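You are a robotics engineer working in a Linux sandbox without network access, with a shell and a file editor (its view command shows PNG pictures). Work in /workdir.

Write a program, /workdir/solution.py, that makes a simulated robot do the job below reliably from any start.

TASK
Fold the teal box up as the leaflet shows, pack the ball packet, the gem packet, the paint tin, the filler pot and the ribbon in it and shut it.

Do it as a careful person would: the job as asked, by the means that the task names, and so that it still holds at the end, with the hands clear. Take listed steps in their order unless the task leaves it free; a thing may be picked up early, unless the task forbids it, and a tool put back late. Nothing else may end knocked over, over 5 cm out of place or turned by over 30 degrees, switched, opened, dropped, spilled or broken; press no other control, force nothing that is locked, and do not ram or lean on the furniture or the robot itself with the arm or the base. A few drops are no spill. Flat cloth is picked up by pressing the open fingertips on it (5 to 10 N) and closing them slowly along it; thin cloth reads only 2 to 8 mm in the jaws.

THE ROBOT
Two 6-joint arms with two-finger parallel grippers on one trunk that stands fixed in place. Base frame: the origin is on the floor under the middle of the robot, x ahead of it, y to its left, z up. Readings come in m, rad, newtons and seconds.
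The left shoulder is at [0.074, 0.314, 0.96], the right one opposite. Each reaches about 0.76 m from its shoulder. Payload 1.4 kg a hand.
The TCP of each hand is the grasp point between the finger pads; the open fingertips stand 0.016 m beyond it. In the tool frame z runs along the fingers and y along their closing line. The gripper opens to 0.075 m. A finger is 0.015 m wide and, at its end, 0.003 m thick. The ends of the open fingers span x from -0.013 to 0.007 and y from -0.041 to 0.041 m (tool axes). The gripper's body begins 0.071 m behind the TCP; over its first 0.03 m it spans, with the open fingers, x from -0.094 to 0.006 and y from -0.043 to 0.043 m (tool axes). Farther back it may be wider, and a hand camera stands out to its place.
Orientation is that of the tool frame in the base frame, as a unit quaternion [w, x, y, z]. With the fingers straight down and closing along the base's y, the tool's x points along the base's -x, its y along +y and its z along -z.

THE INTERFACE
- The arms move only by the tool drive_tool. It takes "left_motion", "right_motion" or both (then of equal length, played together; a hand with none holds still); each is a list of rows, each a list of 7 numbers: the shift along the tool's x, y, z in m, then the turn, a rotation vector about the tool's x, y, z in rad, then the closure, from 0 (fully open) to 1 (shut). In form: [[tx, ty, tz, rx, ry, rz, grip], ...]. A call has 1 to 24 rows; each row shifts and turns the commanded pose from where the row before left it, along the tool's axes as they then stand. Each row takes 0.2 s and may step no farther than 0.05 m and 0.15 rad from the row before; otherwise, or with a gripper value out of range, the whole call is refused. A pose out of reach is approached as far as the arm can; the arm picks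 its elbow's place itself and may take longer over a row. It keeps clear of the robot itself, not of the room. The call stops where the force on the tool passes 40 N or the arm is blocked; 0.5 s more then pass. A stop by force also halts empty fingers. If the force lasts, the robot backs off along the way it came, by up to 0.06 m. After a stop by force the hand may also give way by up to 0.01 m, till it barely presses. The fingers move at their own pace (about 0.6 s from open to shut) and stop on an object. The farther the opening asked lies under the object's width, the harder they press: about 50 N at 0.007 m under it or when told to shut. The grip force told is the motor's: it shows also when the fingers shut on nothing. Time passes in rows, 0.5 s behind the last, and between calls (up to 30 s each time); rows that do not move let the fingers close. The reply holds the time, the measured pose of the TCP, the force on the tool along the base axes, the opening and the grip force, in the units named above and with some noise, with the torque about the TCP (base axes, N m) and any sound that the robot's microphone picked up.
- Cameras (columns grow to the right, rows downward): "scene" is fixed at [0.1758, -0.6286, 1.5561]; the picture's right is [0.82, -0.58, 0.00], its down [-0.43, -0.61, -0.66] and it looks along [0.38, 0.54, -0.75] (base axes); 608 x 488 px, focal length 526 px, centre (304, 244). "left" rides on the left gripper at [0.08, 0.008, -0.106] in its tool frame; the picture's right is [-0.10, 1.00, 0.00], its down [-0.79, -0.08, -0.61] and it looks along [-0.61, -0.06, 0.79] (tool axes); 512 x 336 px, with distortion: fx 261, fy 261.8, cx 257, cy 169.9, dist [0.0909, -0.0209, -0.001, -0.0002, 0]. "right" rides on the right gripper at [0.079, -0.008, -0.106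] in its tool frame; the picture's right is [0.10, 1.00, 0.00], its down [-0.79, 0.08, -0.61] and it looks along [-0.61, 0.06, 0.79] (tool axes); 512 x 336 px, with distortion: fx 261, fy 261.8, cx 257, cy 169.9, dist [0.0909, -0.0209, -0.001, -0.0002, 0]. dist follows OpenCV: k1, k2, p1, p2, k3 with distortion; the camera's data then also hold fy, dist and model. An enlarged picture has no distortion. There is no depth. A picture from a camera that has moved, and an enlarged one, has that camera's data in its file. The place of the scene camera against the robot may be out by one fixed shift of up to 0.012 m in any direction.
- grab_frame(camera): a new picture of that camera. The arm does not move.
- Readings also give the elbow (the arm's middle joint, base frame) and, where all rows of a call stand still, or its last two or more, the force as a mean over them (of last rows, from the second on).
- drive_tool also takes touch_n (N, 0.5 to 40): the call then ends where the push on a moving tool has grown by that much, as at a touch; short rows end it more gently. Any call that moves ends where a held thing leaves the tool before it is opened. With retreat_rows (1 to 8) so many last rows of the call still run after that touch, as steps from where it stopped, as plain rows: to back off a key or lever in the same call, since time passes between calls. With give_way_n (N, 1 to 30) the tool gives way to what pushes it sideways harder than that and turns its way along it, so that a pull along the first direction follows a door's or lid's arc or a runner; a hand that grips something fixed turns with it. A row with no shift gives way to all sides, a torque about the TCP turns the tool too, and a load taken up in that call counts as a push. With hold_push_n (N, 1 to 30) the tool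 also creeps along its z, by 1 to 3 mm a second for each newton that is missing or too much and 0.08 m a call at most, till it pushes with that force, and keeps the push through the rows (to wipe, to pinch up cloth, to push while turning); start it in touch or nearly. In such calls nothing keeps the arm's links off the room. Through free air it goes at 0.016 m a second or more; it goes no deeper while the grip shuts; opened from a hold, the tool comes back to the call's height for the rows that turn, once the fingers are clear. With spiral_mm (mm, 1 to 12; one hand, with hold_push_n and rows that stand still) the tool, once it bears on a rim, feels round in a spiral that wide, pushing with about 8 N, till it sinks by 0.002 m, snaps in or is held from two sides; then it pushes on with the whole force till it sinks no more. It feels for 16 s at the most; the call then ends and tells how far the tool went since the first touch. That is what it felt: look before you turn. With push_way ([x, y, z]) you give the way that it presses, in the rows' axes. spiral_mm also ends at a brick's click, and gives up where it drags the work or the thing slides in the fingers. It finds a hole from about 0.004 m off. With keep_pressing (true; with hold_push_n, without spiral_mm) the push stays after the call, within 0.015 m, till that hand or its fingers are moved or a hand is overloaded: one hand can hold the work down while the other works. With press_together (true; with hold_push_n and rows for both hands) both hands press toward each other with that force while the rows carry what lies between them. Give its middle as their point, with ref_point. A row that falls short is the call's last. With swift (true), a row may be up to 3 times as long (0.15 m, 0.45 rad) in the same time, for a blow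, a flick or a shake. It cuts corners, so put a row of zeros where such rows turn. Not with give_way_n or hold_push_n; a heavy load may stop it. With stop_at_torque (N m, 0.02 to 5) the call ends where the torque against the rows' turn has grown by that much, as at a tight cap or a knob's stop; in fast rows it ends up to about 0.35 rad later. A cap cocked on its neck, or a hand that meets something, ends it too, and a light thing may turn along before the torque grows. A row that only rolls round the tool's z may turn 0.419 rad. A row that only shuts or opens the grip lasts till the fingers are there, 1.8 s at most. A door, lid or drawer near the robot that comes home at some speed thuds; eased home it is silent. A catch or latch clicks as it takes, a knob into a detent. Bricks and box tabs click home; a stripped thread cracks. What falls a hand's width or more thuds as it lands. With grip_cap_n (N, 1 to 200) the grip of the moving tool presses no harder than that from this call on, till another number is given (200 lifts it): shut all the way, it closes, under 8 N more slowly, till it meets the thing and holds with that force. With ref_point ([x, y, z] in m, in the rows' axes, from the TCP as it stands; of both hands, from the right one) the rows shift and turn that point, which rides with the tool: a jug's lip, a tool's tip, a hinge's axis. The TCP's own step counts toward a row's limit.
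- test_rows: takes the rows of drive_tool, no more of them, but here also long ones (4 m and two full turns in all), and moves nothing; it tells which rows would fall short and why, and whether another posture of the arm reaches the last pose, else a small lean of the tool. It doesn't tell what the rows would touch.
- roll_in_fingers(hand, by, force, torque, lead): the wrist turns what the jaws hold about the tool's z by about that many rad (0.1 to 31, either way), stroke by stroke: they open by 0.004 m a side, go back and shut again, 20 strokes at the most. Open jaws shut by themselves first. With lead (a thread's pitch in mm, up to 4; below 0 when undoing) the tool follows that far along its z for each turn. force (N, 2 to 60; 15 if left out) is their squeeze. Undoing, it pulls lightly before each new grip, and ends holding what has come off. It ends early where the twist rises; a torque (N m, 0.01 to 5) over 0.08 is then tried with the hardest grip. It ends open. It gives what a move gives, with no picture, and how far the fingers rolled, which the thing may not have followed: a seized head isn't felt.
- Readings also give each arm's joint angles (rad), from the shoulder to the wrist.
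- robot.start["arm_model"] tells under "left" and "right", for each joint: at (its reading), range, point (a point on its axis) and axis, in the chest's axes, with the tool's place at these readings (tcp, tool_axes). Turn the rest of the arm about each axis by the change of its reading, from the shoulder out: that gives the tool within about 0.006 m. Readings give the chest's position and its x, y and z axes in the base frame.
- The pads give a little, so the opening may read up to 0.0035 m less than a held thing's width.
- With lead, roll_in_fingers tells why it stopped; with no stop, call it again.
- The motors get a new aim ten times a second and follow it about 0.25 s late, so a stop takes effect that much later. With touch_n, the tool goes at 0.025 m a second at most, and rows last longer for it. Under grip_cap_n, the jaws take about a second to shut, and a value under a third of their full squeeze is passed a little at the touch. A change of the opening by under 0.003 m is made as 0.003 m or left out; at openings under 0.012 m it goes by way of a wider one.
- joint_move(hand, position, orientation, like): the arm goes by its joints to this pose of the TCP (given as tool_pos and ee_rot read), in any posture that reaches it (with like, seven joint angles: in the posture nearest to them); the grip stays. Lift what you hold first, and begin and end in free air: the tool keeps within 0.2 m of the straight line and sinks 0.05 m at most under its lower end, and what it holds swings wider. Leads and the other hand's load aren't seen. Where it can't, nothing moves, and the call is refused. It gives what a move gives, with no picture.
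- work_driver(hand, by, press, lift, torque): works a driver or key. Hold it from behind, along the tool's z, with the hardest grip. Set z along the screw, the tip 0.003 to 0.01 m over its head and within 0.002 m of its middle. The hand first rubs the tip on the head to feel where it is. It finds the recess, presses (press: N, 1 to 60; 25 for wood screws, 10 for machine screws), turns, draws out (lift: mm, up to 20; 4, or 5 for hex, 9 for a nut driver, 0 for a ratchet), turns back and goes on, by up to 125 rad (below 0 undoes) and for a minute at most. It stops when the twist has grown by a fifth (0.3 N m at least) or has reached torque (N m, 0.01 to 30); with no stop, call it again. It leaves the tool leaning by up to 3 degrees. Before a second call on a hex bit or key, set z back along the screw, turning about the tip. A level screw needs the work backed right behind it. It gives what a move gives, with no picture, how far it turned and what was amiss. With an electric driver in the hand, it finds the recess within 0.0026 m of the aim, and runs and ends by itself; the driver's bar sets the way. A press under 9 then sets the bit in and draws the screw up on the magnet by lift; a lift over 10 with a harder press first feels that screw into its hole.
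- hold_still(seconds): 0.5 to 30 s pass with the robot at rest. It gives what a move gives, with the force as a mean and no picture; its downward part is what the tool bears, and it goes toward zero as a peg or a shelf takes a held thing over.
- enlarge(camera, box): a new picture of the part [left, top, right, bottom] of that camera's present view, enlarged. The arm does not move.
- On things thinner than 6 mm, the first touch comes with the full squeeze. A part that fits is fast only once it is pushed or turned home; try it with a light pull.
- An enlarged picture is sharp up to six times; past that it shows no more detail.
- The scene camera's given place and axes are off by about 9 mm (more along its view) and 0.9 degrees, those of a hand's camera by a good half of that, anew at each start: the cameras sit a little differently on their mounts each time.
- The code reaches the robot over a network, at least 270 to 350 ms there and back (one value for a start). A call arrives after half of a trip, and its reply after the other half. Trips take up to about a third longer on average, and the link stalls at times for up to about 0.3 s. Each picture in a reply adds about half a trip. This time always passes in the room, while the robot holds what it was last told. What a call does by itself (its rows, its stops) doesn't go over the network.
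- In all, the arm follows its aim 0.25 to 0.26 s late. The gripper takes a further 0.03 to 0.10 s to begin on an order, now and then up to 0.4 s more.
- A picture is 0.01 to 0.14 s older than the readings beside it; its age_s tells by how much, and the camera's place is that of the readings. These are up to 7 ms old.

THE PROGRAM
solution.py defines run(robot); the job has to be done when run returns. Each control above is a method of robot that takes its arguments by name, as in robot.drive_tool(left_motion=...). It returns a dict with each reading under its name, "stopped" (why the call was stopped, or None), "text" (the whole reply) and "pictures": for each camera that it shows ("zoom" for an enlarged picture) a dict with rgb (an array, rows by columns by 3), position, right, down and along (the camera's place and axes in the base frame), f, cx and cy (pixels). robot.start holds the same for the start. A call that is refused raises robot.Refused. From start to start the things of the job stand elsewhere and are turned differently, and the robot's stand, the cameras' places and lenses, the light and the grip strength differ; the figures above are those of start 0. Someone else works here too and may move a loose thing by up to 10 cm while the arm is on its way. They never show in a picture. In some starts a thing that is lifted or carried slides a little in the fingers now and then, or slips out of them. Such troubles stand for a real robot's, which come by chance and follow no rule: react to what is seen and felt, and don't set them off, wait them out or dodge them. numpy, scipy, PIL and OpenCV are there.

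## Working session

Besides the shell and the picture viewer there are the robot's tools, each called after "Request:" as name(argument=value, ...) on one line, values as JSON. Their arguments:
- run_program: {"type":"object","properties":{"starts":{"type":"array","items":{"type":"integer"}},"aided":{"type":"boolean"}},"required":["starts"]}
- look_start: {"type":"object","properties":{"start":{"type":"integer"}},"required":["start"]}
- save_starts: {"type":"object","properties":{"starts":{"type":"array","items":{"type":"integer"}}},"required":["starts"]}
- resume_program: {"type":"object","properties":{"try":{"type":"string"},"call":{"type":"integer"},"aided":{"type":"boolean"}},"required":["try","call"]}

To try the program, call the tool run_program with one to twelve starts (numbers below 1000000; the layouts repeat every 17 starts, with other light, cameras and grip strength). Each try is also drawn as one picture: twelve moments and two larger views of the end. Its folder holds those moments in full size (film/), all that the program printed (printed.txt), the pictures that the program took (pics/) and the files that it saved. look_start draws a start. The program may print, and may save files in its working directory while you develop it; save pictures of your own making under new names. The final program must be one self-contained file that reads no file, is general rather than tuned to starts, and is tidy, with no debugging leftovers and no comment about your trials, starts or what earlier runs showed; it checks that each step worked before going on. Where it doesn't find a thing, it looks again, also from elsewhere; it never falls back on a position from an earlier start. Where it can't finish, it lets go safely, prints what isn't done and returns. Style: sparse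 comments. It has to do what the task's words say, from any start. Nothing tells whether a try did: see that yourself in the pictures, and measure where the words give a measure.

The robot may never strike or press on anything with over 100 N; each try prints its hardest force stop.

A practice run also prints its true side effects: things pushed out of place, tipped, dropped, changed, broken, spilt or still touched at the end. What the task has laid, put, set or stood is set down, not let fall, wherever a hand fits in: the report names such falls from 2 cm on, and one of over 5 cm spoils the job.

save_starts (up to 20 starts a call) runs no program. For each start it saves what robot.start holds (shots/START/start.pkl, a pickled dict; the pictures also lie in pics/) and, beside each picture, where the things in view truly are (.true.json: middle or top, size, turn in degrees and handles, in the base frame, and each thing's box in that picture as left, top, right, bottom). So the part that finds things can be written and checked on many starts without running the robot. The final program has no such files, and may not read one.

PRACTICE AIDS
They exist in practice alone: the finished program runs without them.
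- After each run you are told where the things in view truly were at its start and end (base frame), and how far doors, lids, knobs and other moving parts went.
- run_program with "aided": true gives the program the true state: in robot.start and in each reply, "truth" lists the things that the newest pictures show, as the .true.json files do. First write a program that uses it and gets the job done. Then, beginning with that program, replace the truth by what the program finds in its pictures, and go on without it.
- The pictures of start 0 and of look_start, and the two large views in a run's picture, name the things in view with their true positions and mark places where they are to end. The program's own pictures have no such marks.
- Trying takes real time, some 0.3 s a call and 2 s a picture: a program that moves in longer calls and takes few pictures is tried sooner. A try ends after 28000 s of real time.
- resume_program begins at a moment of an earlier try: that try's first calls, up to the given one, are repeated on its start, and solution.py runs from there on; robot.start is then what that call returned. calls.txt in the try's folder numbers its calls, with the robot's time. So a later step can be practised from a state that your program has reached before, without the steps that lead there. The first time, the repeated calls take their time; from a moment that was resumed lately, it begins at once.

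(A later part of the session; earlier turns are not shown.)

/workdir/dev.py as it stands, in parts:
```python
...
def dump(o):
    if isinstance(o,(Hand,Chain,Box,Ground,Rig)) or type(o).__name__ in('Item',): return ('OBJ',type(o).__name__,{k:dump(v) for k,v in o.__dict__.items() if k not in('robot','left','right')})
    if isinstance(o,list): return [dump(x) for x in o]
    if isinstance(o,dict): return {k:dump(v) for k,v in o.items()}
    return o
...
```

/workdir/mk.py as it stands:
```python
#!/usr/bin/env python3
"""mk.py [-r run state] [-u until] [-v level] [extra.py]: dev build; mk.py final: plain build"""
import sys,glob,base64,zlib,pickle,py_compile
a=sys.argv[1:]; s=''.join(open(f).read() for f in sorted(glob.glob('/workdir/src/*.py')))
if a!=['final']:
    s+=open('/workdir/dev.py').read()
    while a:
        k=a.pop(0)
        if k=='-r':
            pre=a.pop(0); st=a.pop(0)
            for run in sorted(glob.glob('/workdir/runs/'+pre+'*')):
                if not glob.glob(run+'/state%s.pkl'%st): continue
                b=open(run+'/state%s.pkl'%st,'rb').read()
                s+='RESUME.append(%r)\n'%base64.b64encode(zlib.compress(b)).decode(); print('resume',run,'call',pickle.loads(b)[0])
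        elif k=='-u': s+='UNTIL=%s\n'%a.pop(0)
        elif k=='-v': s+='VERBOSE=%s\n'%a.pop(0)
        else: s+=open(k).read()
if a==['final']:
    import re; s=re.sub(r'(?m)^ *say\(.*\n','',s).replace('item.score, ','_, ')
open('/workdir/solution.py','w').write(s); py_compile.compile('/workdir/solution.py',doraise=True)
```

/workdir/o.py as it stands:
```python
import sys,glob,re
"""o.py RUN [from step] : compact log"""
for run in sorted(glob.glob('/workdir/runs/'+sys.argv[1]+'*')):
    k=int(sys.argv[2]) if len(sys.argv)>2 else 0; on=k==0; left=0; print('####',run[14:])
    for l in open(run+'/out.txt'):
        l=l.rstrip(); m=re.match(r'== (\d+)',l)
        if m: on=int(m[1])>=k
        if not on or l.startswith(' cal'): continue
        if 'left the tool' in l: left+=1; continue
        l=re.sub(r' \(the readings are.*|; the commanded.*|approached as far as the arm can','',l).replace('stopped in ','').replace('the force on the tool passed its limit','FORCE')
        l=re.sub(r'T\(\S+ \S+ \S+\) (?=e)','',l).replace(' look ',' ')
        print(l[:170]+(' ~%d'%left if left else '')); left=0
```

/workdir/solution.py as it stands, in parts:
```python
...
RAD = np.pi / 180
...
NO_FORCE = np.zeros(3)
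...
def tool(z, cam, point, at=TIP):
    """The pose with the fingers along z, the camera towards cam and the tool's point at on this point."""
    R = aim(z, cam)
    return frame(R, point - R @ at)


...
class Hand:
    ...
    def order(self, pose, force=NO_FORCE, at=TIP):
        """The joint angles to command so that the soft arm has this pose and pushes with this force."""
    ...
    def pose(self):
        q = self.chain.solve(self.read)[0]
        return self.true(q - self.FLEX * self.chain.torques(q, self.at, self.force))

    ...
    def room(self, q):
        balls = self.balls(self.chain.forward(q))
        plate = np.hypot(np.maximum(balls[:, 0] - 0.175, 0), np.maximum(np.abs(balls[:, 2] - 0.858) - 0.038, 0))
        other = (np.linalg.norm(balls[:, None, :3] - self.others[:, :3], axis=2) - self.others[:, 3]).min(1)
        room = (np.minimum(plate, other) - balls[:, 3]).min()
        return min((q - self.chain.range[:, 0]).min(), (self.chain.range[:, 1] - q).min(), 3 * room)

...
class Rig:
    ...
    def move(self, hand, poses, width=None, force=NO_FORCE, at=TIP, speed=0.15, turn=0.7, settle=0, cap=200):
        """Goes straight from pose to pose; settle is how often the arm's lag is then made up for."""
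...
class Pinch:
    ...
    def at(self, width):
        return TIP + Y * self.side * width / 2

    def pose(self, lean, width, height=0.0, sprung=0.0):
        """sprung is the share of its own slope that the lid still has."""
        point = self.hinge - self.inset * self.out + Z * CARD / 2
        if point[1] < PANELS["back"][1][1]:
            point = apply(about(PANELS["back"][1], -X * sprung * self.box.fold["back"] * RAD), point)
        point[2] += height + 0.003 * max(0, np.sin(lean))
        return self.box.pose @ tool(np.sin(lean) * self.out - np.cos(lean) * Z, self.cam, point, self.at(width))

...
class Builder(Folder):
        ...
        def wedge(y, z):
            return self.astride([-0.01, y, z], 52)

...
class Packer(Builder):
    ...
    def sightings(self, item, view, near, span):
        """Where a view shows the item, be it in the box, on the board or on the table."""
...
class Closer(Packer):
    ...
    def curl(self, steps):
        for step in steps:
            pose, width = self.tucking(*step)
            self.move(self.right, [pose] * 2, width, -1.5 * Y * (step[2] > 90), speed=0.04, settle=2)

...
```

```bash
cd /workdir && python3 o.py 098 9 | head -150
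```

```text
#### 098_start139
== 9 packing #583 t=1224
  #600 over ball packet [(0.99, [446.0, 46.0])] 0 T(0.323 -0.118 0) top 91 inner 88 flap 68 nw 94 fw 90
  #600 over gem packet [] 0 T(0.323 -0.118 0) top 91 inner 88 flap 68 nw 94 fw 90
  #600 over paint tin [] 0 T(0.323 -0.118 0) top 91 inner 88 flap 68 nw 94 fw 90
  #600 over filler pot [] 0 T(0.323 -0.118 0) top 91 inner 88 flap 68 nw 94 fw 90
  #600 over ribbon [] 0 T(0.323 -0.118 0) top 91 inner 88 flap 68 nw 94 fw 90
  #602 over ball packet [] 0 T(0.323 -0.118 0) top 91 inner 88 flap 68 nw 94
  #602 over gem packet [(1.0, [452.0, 132.0])] 0 T(0.323 -0.118 0) top 91 inner 88 flap 68 nw 94
  #602 over paint tin [(0.98, [566.0, 166.0])] 0 T(0.323 -0.118 0) top 91 inner 88 flap 68 nw 94
  #602 over filler pot [(0.98, [493.0, 206.0])] 0 T(0.323 -0.118 0) top 91 inner 88 flap 68 nw 94
  #602 over ribbon [(0.99, [524.0, 94.0])] 0 T(0.323 -0.118 0) top 91 inner 88 flap 68 nw 94
  #604 over ball packet [] 0 T(0.323 -0.118 0) top 91 flap 68 nbe 87 nw 94 fbe 87 fw 90
  #604 over gem packet [(1.0, [450.0, 137.0])] 1 T(0.323 -0.118 0) top 91 flap 68 nbe 87 nw 94 fbe 87 fw 90
  #604 over paint tin [(0.99, [560.0, 172.0])] 1 T(0.323 -0.118 0) top 91 flap 68 nbe 87 nw 94 fbe 87 fw 90
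  #604 over filler pot [(0.99, [490.0, 210.0])] 1 T(0.323 -0.118 0) top 91 flap 68 nbe 87 nw 94 fbe 87 fw 90
  #604 over ribbon [(0.99, [520.0, 100.0])] 1 T(0.323 -0.118 0) top 91 flap 68 nbe 87 nw 94 fbe 87 fw 90
  #606 over ball packet [(1.0, [448.0, 46.0])] 1 T(0.323 -0.118 0) top 91 inner 88 flap 68 nw 94 fw 90
  #608 ball packet 1.00 z8 [10.  2.]
  #612 close ball packet 0.9967 [0. 0.] T(0.323 -0.118 0) top 91 inner 88 flap 68
  #616 squeeze ball packet 11.6 0.039 T(0.323 -0.118 0) top 91 inner 88 flap 68
  planned ball packet [38. 26.]
  #633 ball packet 0.99 seat [34. 29.] true in box (35 29 12) yaw -1 tilt 0
  #636 gem packet 1.00 z8 [11.  4.]
  #640 close gem packet 0.0 [-14.  -2.] T(0.323 -0.118 0) top 91 inner 88 flap 68 nw 94
  #643 no gem packet (span 0.03)
  #645 over gem packet [(0.99, [452.0, 50.0])] 0 T(0.323 -0.118 0) top 91 inner 88 flap 68 nw 94 fw 90
  #647 over gem packet [] 0 T(0.323 -0.118 0) top 91 inner 88 flap 68 nw 94
  #649 over gem packet [] 0 T(0.323 -0.118 0) top 91 flap 68 nbe 87 nw 94 fbe 87 fw 90
  #651 over gem packet [(1.0, [453.0, 49.0])] 1 T(0.323 -0.118 0) top 91 inner 88 flap 68 nw 94 fw 90
  #653 gem packet 1.00 z8 [9. 3.]
  #657 close gem packet 0.9956 [ 0. -1.] T(0.323 -0.118 0) top 91 inner 88 flap 68
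  #662 squeeze gem packet 12.8 0.0333 T(0.323 -0.118 0) top 91 inner 88 flap 68
  planned gem packet [-34.  -4.]
  #679 gem packet 1.00 seat [-34.  -2.] true in box (-34 -2 11) yaw 15 tilt 0
  #682 paint tin 1.00 z8 [10.  5.]
  #686 close paint tin 0.9814 [ 2. -1.] T(0.323 -0.118 0) top 91 inner 88 flap 68 nw 94 fw 90
  #690 squeeze paint tin 40.4 0.0438 T(0.323 -0.118 0) top 91 inner 88 flap 68 nw 94 fw 90
  planned paint tin [-30.  45.]
  #706 paint tin 0.97 seat [-28.  40.] true in box (-29 44 12) yaw 77 tilt 0
  #709 filler pot 1.00 z8 [11.  5.]
  #712 close filler pot 0.9854 [-1. -1.] T(0.323 -0.118 0) top 91 inner 88 flap 68 nw 94 fw 90
  #716 squeeze filler pot 41.0 0.0468 T(0.323 -0.118 0) top 91 inner 88 flap 68 nw 94 fw 90
  planned filler pot [-23. -51.]
  #731 filler pot 1.00 seat [-23. -50.] true in box (-24 -49 12) yaw 77 tilt 0
  #733 ribbon 1.00 z8 [9. 3.]
  #737 close ribbon 0.9968 [-1. -1.] T(0.323 -0.118 0) top 91 inner 88 flap 68 nw 94
  #742 squeeze ribbon 9.2 0.0432 T(0.323 -0.118 0) top 91 inner 88 flap 68 nw 94
  planned ribbon [ 26. -31.]
  #758 ribbon 1.00 seat [ 26. -34.] true in box (25 -32 11) yaw 2 tilt 0
  #761 ball packet 1.00 seat [34. 29.] true in box (35 29 12) yaw -1 tilt 0
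  #764 gem packet 0.89 seat [-33.  -3.] true in box (-34 -2 11) yaw 15 tilt 0
  #767 paint tin 0.97 seat [-28.  41.] true in box (-29 44 12) yaw 77 tilt 0
  #770 filler pot 1.00 seat [-22. -50.] true in box (-24 -49 12) yaw 77 tilt 0
  #773 ribbon 1.00 seat [ 27. -33.] true in box (25 -32 11) yaw 2 tilt 0
== 10 shutting the lid #773 t=1612
  #800 steady [-39.4  74.5  52. ] T(0.367 -0.190 1) top 91 inner 88 nbe 87 fbe 87
 #802 r n96 0.95 e(6 2 0.1 z0.3) nbe 87/87
 #803 r n97 0.97 e(7 2 0.1 z0.4) fbe 87/87
  #810 goal (np.float64(84.0), np.float64(0.0), np.float64(57.89934924772266)) 15 T(0.368 -0.191 2 tilt2) top 91 inner 88 lid 8 flap 59 fw 90
 #815 r n133 0.99 e(4 1 -0.2 z1.2) back 22/? lid 3/-0 flap 66/62
  #815 prop T(0.367 -0.192 2) top 91 inner 88 flap 62
SPOIL bend
  #826 bent (5, 66, 62) T(0.367 -0.192 2) top 91 inner 88 flap 68 nw 94
Trouble with shutting the lid: spoilt on purpose
 #835 r n154 0.93 e(5 1 -0.6 z0.9) back 22/? lid 2/-1 flap 69/?
 #835 r n88 0.81 e(6 1 -0.5 z0.0) lid 92/-1 nw 89/94
  #846 steady [-41.2  77.8  51.8] T(0.366 -0.199 4) front 89 top 91 inner 88 flap 68 nw 94
 #849 r n94 0.94 UNSHOWN e(6 2 -0.7 z0.5) nbe 70/88
 #850 r n92 0.91 e(6 3 -0.7 z0.2) fbe 87/88
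  #850 prop T(0.366 -0.199 4) top 91 inner 88 nbe 88 fbe 88
  #860 lag 0.0 T(0.366 -0.199 4) top 91 inner 88 lid 59 flap 68 nw 94
  #864 tuck (66, 0, 66, 34) T(0.366 -0.199 4) top 91 inner 88 lid 59 flap 70 nw 94 fw 90
  #867 tuck (67, -4, 83, 28) T(0.366 -0.199 4) top 91 inner 88 lid 64 flap 81 nw 94 fw 90
  #870 tuck (69, -7, 100, 25) T(0.366 -0.199 4) top 91 inner 88 lid 69 flap 97 nw 94 fw 90
  #873 tuck (71, -9, 114, 25) T(0.366 -0.199 4) top 91 inner 88 lid 71 flap 102 nw 94 fw 90
  #876 tuck (74, -10, 117, 24) T(0.366 -0.199 4) top 91 inner 88 lid 74 flap 103 nw 93 fw 90
  #879 tuck (78, -10, 117, 24) T(0.366 -0.199 4) top 91 inner 88 lid 77 flap 114 nw 93 fw 90
  #882 tuck (82, -10, 116, 20) T(0.366 -0.199 4) top 91 inner 88 lid 79 flap 114 nw 93 fw 90
  #882 lag 0.0005 T(0.366 -0.199 4) top 91 inner 88 lid 79 flap 114 nw 93 fw 90
  #885 tuck (84, -10, 113, 18) T(0.365 -0.199 4) top 91 inner 88 lid 81 flap 113 nw 93 fw 90
  #888 lag -0.0003 T(0.365 -0.199 4) top 91 inner 88 lid 86 flap 92 nw 93
  #890 lag 0.0002 T(0.365 -0.199 4) top 91 inner 88 lid 88 flap 90 nw 93
  #892 lag -0.0001 T(0.365 -0.199 4) top 91 inner 88 lid 92 flap 88 nw 93
  #894 lag -0.0009 T(0.365 -0.199 4) top 91 inner 88 lid 94 flap 86 nw 93
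 #902 r n113 1.00 UNSHOWN e(4 -0 -0.7 z0.1) back 89/88 lid 91/94 flap 78/85
 #902 r n113 1.00 e(4 0 -0.7 z-0.0) lid 91/94 flap 89/85 nw 89/93
== end #903 t=1906 T(0.365 -0.199 4) top 91 back 88 lid 94 near 90 nbe 90 nw 93 far 90 fbe 90 fw 90
#### 098_start154
== 9 packing #590 t=1280
  #608 over ball packet [] 0 T(0.319 -0.086 0) top 87 inner 92 flap 69 nw 94
  #608 over gem packet [] 0 T(0.319 -0.086 0) top 87 inner 92 flap 69 nw 94
  #608 over paint tin [(1.0, [392.0, 100.0])] 0 T(0.319 -0.086 0) top 87 inner 92 flap 69 nw 94
  #608 over filler pot [(0.98, [453.0, 51.0]), (0.98, [453.0, 52.0])] 0 T(0.319 -0.086 0) top 87 inner 92 flap 69 nw 94
  #608 over ribbon [] 0 T(0.319 -0.086 0) top 87 inner 92 flap 69 nw 94
  #610 over ball packet [(1.0, [528.0, 198.0])] 0 T(0.319 -0.086 0) top 87 inner 92 flap 69 nw 94
  #610 over gem packet [(0.95, [509.0, 110.0])] 0 T(0.319 -0.086 0) top 87 inner 92 flap 69 nw 94
  #610 over paint tin [(1.0, [393.0, 98.0])] 1 T(0.319 -0.086 0) top 87 inner 92 flap 69 nw 94
  #610 over filler pot [] 0 T(0.319 -0.086 0) top 87 inner 92 flap 69 nw 94
  #610 over ribbon [(1.0, [447.0, 161.0])] 0 T(0.319 -0.086 0) top 87 inner 92 flap 69 nw 94
  #612 over ball packet [(0.96, [522.0, 206.0])] 1 T(0.319 -0.086 0) top 87 flap 69 nbe 87 nw 94 fw 92
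  #612 over gem packet [(0.97, [503.0, 121.0])] 1 T(0.319 -0.086 0) top 87 flap 69 nbe 87 nw 94 fw 92
  #612 over filler pot [] 0 T(0.319 -0.086 0) top 87 flap 69 nbe 87 nw 94 fw 92
  #612 over ribbon [(1.0, [442.0, 170.0])] 1 T(0.319 -0.086 0) top 87 flap 69 nbe 87 nw 94 fw 92
  #614 over filler pot [(0.98, [455.0, 52.0]), (0.99, [455.0, 52.0])] 2 T(0.319 -0.086 0) top 87 inner 92 flap 69 nw 94 fw 92
  #616 ball packet 0.99 z8 [16. -2.]
  #619 close ball packet 0.9828 [-1. -2.] T(0.319 -0.086 0) top 87 inner 92 flap 69 nw 94 fw 92
  #624 squeeze ball packet 7.2 0.0394 T(0.319 -0.086 0) top 87 inner 92 flap 69 nw 94 fw 92
  planned ball packet [38. 26.]
  #639 ball packet 1.00 seat [37. 29.] true in box (38 28 12) yaw 0 tilt 0
  #642 gem packet 0.98 z8 [16. -3.]
  #646 close gem packet 0.9709 [-2. -2.] T(0.319 -0.086 0) top 87 inner 92 flap 69 nw 94
  #650 squeeze gem packet 7.3 0.0335 T(0.319 -0.086 0) top 87 inner 92 flap 69 nw 94
  planned gem packet [-38.  -4.]
  #665 gem packet 0.98 seat [-37.  -5.] true in box (-37 -4 11) yaw -30 tilt 0
  #668 paint tin 1.00 z8 [18. -3.]
  #671 close paint tin 1.0 [ 0. -1.] T(0.319 -0.086 0) top 87 inner 92 flap 69
  #676 squeeze paint tin 40.5 0.0435 T(0.319 -0.086 0) top 87 inner 92 flap 69
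  planned paint tin [-30.  41.]
  #692 paint tin 1.00 seat [-28.  39.] true in box (-28 41 12) yaw 81 tilt 0
  #694 filler pot 1.00 z8 [17. -2.]
  #698 close filler pot 0.9926 [-2.  0.] T(0.319 -0.086 0) top 87 inner 92 flap 69 fbe 87
  #703 squeeze filler pot 42.4 0.0462 T(0.319 -0.086 0) top 87 inner 92 flap 69 fbe 87
  planned filler pot [-19. -55.]
  #718 filler pot 0.97 seat [-17. -56.] true in box (-18 -55 12) yaw 81 tilt 0
  #721 ribbon 1.00 z8 [18. -3.]
  #725 close ribbon 0.9976 [-1. -2.] T(0.319 -0.086 0) top 87 inner 92 flap 69 nw 94
  #730 squeeze ribbon 7.2 0.0429 T(0.319 -0.086 0) top 87 inner 92 flap 69 nw 94
  planned ribbon [ 30. -31.]
  #747 ribbon 1.00 seat [ 29. -33.] true in box (30 -31 11) yaw -24 tilt 0
  #750 ball packet 1.00 seat [37. 29.] true in box (38 28 12) yaw 0 tilt 0
  #753 gem packet 0.87 seat [-37.  -5.] true in box (-37 -4 11) yaw -30 tilt 0
  #756 paint tin 1.00 seat [-28.  39.] true in box (-28 41 12) yaw 81 tilt 0
  #759 filler pot 0.97 seat [-18. -55.] true in box (-18 -55 12) yaw 81 tilt 0
  #762 ribbon 1.00 seat [ 30. -32.] true in box (30 -31 11) yaw -24 tilt 0
== 10 shutting the lid #762 t=1632
  #789 steady [-40.6  75.9  51.4] T(0.372 -0.160 1) top 87 inner 92 nbe 87 fbe 87
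 #792 r n93 0.97 e(15 -4 -0.0 z0.6) nbe 86/87
 #793 r n94 0.98 e(15 -4 -0.0 z0.3) fbe 87/87
  #801 goal (np.float64(84.0), np.float64(0.0), np.float64(63.06393765232856)) 22 T(0.372 -0.161 1) front 89 top 87 inner 92 lid 9 flap 64 fw 92
 #806 r n122 0.95 e(10 -5 -0.4 z0.6) back 21/? lid 5/-0 flap 65/64
  #806 prop T(0.372 -0.161 1) top 87 inner 92 flap 64 nw 94
SPOIL bend
  #817 bent (5, 52, 62) T(0.371 -0.162 1) top 87 inner 92 flap 69 nw 94
Trouble with shutting the lid: spoilt on purpose
 #826 r n158 0.93 e(15 -6 -0.7 z1.4) back 23/? lid 1/-0 flap 69/?
 #826 r n91 0.81 e(17 -6 -0.5 z0.0) lid 92/-0 nw 89/94
  #850 steady [-41.7  76.2  51.7] T(0.370 -0.163 1) top 87 inner 92 flap 69 nbe 88
 #853 r n93 0.96 UNSHOWN e(14 -3 -0.0 z1.2) nbe 87/88
 #854 r n90 0.93 e(15 -3 -0.0 z0.9) fbe 88/88Traceback (most recent call last):
  File "/workdir/o.py", line 12, in <module>
    print(l[:170]+(' ~%d'%left if left else '')); left=0
    ~~~~~^^^^^^^^^^^^^^^^^^^^^^^^^^^^^^^^^^^^^^^
BrokenPipeError: [Errno 32] Broken pipe
```

```bash
cd /workdir && awk 'length>126 {print FNR": "$0}' solution.py; echo; grep -n "#" solution.py | head -70; grep -n "print(" solution.py; python3 -m pyflakes solution.py 2>&1 | head; diff old/final_097.py solution.py | head -220
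```

```text
620:         return min(3 * height, *(self.room(self.order(pose, f, at)) for f in ((force, NO_FORCE) if force.any() else (force,))))
923:                 poses = [tool(-Z - lean * side, side, middle + distance * side) for side in map(heading, np.arange(8) * np.pi / 4)]
1107:         self.move(hand, [p.pose(most / 2, width), p.pose(most, width)], width - 0.009, p.force, p.at(width), turn=0.35, cap=16)
1281:             grip = tool([-s * np.cos(tilt * RAD), -e * np.sin(tilt * RAD), 0], Y * e * s, np.array([s * 0.1135, e * 0.1305, 0]))
1310:         for name, pin in (("far back ear", -0.055), ("near back ear", -0.055), ("far front ear", -0.055), ("near front ear", 0.055)):
1344:             self.move(self.left, [wedge(0.09 + r * np.cos(a * RAD), r * np.sin(a * RAD)) for a, r in arc], speed=0.06, settle=1)
1429:         for *way, forward, press in ((50, 45, 58, 56, 0, 0), (65, 42, 52, 56, 2, 0), (80, 41, 46, 55, 3, 0), (89, 41, 40, 55, 4, 0),
1708:         stations = [(0.36, 0.22), (0.38, 0.10), (0.38, 0.34), (0.46, 0.2), (0.29, 0.2), (x - 0.03, y + 0.03), (x - 0.05, y - 0.03)]
1715:                 found = self.sightings(item, view, (0.48, 0.15), 0.28) + self.sightings(item, view, (x, y), 0.28 if turn else 0.13)
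2018:         way = [(angle, lid) for angle in np.arange(89, back, -10)[::-1]] + [(89, angle) for angle in np.arange(62, lid, -9)[::-1]]
2068:                 self.curl([(66, 0, 66, 34), (67, -4, 83, 28), (69, -7, 100, 25), (71, -9, 114 + more, 25), (74, -10, 117 + more, 24)])

556:    # joint offsets, base shift, camera shift and turn, give of the big and the small joints under weight
561:    # balls that stand for the hand
854:    # fingertips (x; y from the box's middle; height), the camera's side, and where the fingers point
870:        # the range of each crease that has moved unseen, and other states that the box may have sprung to
1019:        # a roll begins aslant, the outer finger lower by about the card's thickness
1247:        # a far wall that leans out would hold its ear up in the inner wall's way
1389:            # a hand that stays high has the front wall in its grip too
1435:        # the front ears stand in the way till the inner wall has wedged them back
1493:            # the front wall stands only while the inner wall holds it
1592:        # bare metal shows darker in the box's shade
1597:        # the item's side may have any colour
1663:        # the back wall shoves in what stands out a little there
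1682:                # a packed thing of the same colour may pass for the item when it is half hidden
1902:    # beyond this angle the lid's crease is too weak to take the back wall along
2046:        # the flap is tucked by what is seen from where the hand then is, as the arm's errors change with its posture
2070:                # a flap that has landed on the wall stays there till it is shoved off
1146:            print(f"A pinch is broken off: {trouble}")
1863:            print(f"Trouble with the {item.name}: {trouble}")
2157:                print(f"The box can't be drawn back from the edge: {trouble}")
2170:                    print(f"The {hand.name} hand can't withdraw: {trouble}")
2179:                print(f"Trouble with {name}: {trouble}")
2191:    print("Not done: " + ", ".join(name for name, _ in steps) if steps else "The box is folded, packed and shut.")
python3.13: No module named pyflakes
1229,1230c1229,1230
< def tipped(angle):
<     return about(PANELS["back"][1] - Z * CARD / 2, X * angle * RAD)
---
> def tipped(angle, turn=0):
>     return frame(rot(-Z * turn * RAD)) @ about(PANELS["back"][1] - Z * CARD / 2, X * angle * RAD)
1503c1503
<         """Tips the tray over its back edge, so that the table folds the back wall."""
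---
>         """Tips the tray over its back edge, turned as far as the wrist asks for, so that the table folds the back wall."""
1509,1510c1509,1511
<             most = self.right.easiest(range(88, 66, -4), lambda angle: [self.box.pose @ tipped(angle) @ self.held[0]], 0.02)
<             tilts = [tipped(angle) for angle in np.linspace(0, most, 13)]
---
>             ways = itertools.product(range(88, 66, -4), (0, 6, 11, 14, 17))
>             most, turn = self.right.easiest(ways, lambda way: [self.box.pose @ tipped(*way) @ self.held[0]], 0.015)
>             tilts = [tipped(0)] + [tipped(angle, turn) for angle in np.linspace(0, most, 13)]
1571c1572
<     def __init__(self, name, size, colour, slot, rim=0.0):
---
>     def __init__(self, name, size, colour, slot, squeeze=9, rim=0.0):
1573c1574
<         self.name, self.dimensions, self.colour, self.rim = name, size, colour, rim
---
>         self.name, self.dimensions, self.colour, self.squeeze, self.rim = name, size, colour, squeeze, rim
1636,1637c1637,1638
<                       Item("paint tin", (45, None, 21), "white", (-30, 41, 0), 0.0035),
<                       Item("filler pot", (48, None, 21), "yellow", (-27, -51, 0)),
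---
>                       Item("paint tin", (45, None, 21), "white", (-30, 41, 0), 28, 0.0035),
>                       Item("filler pot", (48, None, 21), "yellow", (-27, -51, 0), 24),
1641c1642
<     def obstacles(self, item):
---
>     def others(self, item):
1645,1646c1646
<         walls = [Block(*size, self.box.pose @ frame(None, [x / 1000, y / 1000, 0])) for *size, x, y in self.WALLS]
<         return walls + [other for other in self.items if other is not item and other.pose is not None]
---
>         return [other for other in self.items if other is not item and other.pose is not None]
1649c1649,1650
<         near = [block for block in self.obstacles(item) if block.distance(points.reshape(-1, 3)[::17]).min() < 0.06]
---
>         walls = [Block(*size, self.box.pose @ frame(None, [x / 1000, y / 1000, 0])) for *size, x, y in self.WALLS]
>         near = [block for block in walls + self.others(item) if block.distance(points.reshape(-1, 3)[::17]).min() < 0.06]
1660c1661
<         others = self.obstacles(item)[len(self.WALLS):]
---
>         others = self.others(item)
1670,1671c1671,1672
<     def spot_item(self, item, view, near, span):
<         """Takes an item's place from a view, be it in the box, on the board or on the table."""
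---
>     def sightings(self, item, view, near, span):
>         """Where a view shows the item, be it in the box, on the board or on the table."""
1680c1681,1685
<                 if best is item and score > (0.64 if boxed else 0.86 if span > 0.05 and item.colour == "white" else 0.7):
---
>                 least = 0.64 if boxed else 0.86 if span > 0.05 and item.colour == "white" else 0.7
>                 # a packed thing of the same colour may pass for the item when it is half hidden
>                 taken = any(other.distance(pose[:3, 3]) < 0.003 for other in self.others(item)
>                             if other.name in self.seats and other.colour == item.colour)
>                 if best is item and score > least and not taken:
1682,1684c1687,1690
<         if not found:
<             return False
<         _, item.pose, boxed = max(found, key=lambda match: match[0])
---
>         return found
> 
>     def adopt(self, item, sightings):
>         _, item.pose, boxed = max(sightings, key=lambda sighting: sighting[0])
1688c1694,1699
<         return True
---
> 
>     def spot_item(self, item, view, near, span):
>         found = self.sightings(item, view, near, span)
>         if found:
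>             self.adopt(item, found)
>         return bool(found)
1691,1692c1702,1706
<         """Looks over the table and into the box until these items are seen."""
<         hand, wanted = self.left, list(wanted)
---
>         """Looks over the table and into the box until two views agree on each of these items."""
>         hand, seen = self.left, {item: [] for item in wanted}
>         for item in wanted:
>             item.pose = None
>             self.seats.pop(item.name, None)
1700,1704c1714,1721
<             for item in list(wanted):
<                 near, span = ((0.48, 0.15), 0.28) if item.pose is None else (item.pose[:2, 3], 0.28 if turn else 0.15)
<                 if self.spot_item(item, view, near, span):
<                     wanted.remove(item)
<             if not wanted:
---
>             for item, earlier in list(seen.items()):
>                 found = self.sightings(item, view, (0.48, 0.15), 0.28) + self.sightings(item, view, (x, y), 0.28 if turn else 0.13)
>                 agreed = [new for new in found if any(gap(new[1], old[1])[0] < 0.025 for old in earlier)]
>                 earlier += found
>                 if agreed:
>                     self.adopt(item, agreed)
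>                     del seen[item]
>             if not seen:
1706c1723,1726
<         raise Trouble(f"the {wanted[0].name} isn't to be seen")
---
>         for item, found in seen.items():
>             if not found:
>                 raise Trouble(f"the {item.name} isn't to be seen")
>             self.adopt(item, found)
1825a1846,1847
>             hand.cap = item.squeeze
>             self.grip(hand, 0)
1915c1937
<         for _ in range(5):
---
>         for least in (45, 30, 25, 25, 25):
1918c1940
<             if back + 0.75 * lid > (45 if bent else 15) and 48 < flap < 76:
---
>             if back + 0.75 * lid > (least if bent else 15) and 48 < flap < 76:
2004c2026
<             tilt = np.interp(back + lid, (60, 100), (55, 35))
---
>             tilt = np.interp(back + lid, (30, 60, 100), (61, 55, 35))
2009c2031,2032
<             return backed(behind, 0.09), behind
---
>             behind = raised(behind, max(0, TABLE + 0.016 - apply(behind, TIP)[2]))
>             return backed(behind, max(0.09, 0.195 * np.cos((back + lid) * RAD) + 0.015)), behind
```

```bash
cd /workdir && cp solution.py /tmp/before.py && sed -n 1429,1432p solution.py && cat > /tmp/wrap.py <<'EOF'
import glob,re
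reps=[
("        return min(3 * height, *(self.room(self.order(pose, f, at)) for f in ((force, NO_FORCE) if force.any() else (force,))))",
 "        return min(3 * height,\n                   *(self.room(self.order(pose, f, at)) for f in ((force, NO_FORCE) if force.any() else (force,))))"),
("                poses = [tool(-Z - lean * side, side, middle + distance * side) for side in map(heading, np.arange(8) * np.pi / 4)]",
 "                poses = [tool(-Z - lean * side, side, middle + distance * side)\n                         for side in map(heading, np.arange(8) * np.pi / 4)]"),
("        self.move(hand, [p.pose(most / 2, width), p.pose(most, width)], width - 0.009, p.force, p.at(width), turn=0.35, cap=16)",
 "        self.move(hand, [p.pose(most / 2, width), p.pose(most, width)], width - 0.009, p.force, p.at(width),\n                  turn=0.35, cap=16)"),
("            grip = tool([-s * np.cos(tilt * RAD), -e * np.sin(tilt * RAD), 0], Y * e * s, np.array([s * 0.1135, e * 0.1305, 0]))",
 "            grip = tool([-s * np.cos(tilt * RAD), -e * np.sin(tilt * RAD), 0], Y * e * s,\n                        np.array([s * 0.1135, e * 0.1305, 0]))"),
('''        for name, pin in (("far back ear", -0.055), ("near back ear", -0.055), ("far front ear", -0.055), ("near front ear", 0.055)):''',
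 '''        for name, pin in (("far back ear", -0.055), ("near back ear", -0.055),\n                          ("far front ear", -0.055), ("near front ear", 0.055)):'''),
("            self.move(self.left, [wedge(0.09 + r * np.cos(a * RAD), r * np.sin(a * RAD)) for a, r in arc], speed=0.06, settle=1)",
 "            self.move(self.left, [wedge(0.09 + r * np.cos(a * RAD), r * np.sin(a * RAD)) for a, r in arc],\n                      speed=0.06, settle=1)"),
("        stations = [(0.36, 0.22), (0.38, 0.10), (0.38, 0.34), (0.46, 0.2), (0.29, 0.2), (x - 0.03, y + 0.03), (x - 0.05, y - 0.03)]",
 "        stations = [(0.36, 0.22), (0.38, 0.10), (0.38, 0.34), (0.46, 0.2), (0.29, 0.2),\n                    (x - 0.03, y + 0.03), (x - 0.05, y - 0.03)]"),
("                found = self.sightings(item, view, (0.48, 0.15), 0.28) + self.sightings(item, view, (x, y), 0.28 if turn else 0.13)",
 "                found = (self.sightings(item, view, (0.48, 0.15), 0.28)\n                         + self.sightings(item, view, (x, y), 0.28 if turn else 0.13))"),
("        way = [(angle, lid) for angle in np.arange(89, back, -10)[::-1]] + [(89, angle) for angle in np.arange(62, lid, -9)[::-1]]",
 "        way = ([(angle, lid) for angle in np.arange(89, back, -10)[::-1]]\n               + [(89, angle) for angle in np.arange(62, lid, -9)[::-1]])"),
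("                self.curl([(66, 0, 66, 34), (67, -4, 83, 28), (69, -7, 100, 25), (71, -9, 114 + more, 25), (74, -10, 117 + more, 24)])",
 "                self.curl([(66, 0, 66, 34), (67, -4, 83, 28), (69, -7, 100, 25),\n                           (71, -9, 114 + more, 25), (74, -10, 117 + more, 24)])"),
]
for a,b in reps:
    n=0
    for f in glob.glob('src/*.py'):
        s=open(f).read()
        if a+"\n" in s:
            open(f,'w').write(s.replace(a+"\n",b+"\n")); n+=1
    print(n,a[:50])
EOF
python3 /tmp/wrap.py && ./mk.py final && python3 - <<'EOF'
import ast
a=ast.dump(ast.parse(open('/tmp/before.py').read())); b=ast.dump(ast.parse(open('/workdir/solution.py').read()))
print(a==b)
EOF
cp solution.py old/final_099.py; rm -rf old/src_099; cp -r src old/src_099
```

```text
        for *way, forward, press in ((50, 45, 58, 56, 0, 0), (65, 42, 52, 56, 2, 0), (80, 41, 46, 55, 3, 0), (89, 41, 40, 55, 4, 0),
                                     (89, 42, 28, 56, 4, 0), (89, 42, 18, 56, 3, 0), (89, 38, 14, 55, 2, 3),
                                     (89, 30, 12, 50, 1, 6), (89, 25, 8, 44, 0, 7)):
            if way[0] > before.fold["front"]:
1         return min(3 * height, *(self.room(self.or
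1                 poses = [tool(-Z - lean * side, si
1         self.move(hand, [p.pose(most / 2, width), 
1             grip = tool([-s * np.cos(tilt * RAD), 
1         for name, pin in (("far back ear", -0.055)
1             self.move(self.left, [wedge(0.09 + r *
1         stations = [(0.36, 0.22), (0.38, 0.10), (0
1                 found = self.sightings(item, view,
1         way = [(angle, lid) for angle in np.arange
1                 self.curl([(66, 0, 66, 34), (67, -
True
```

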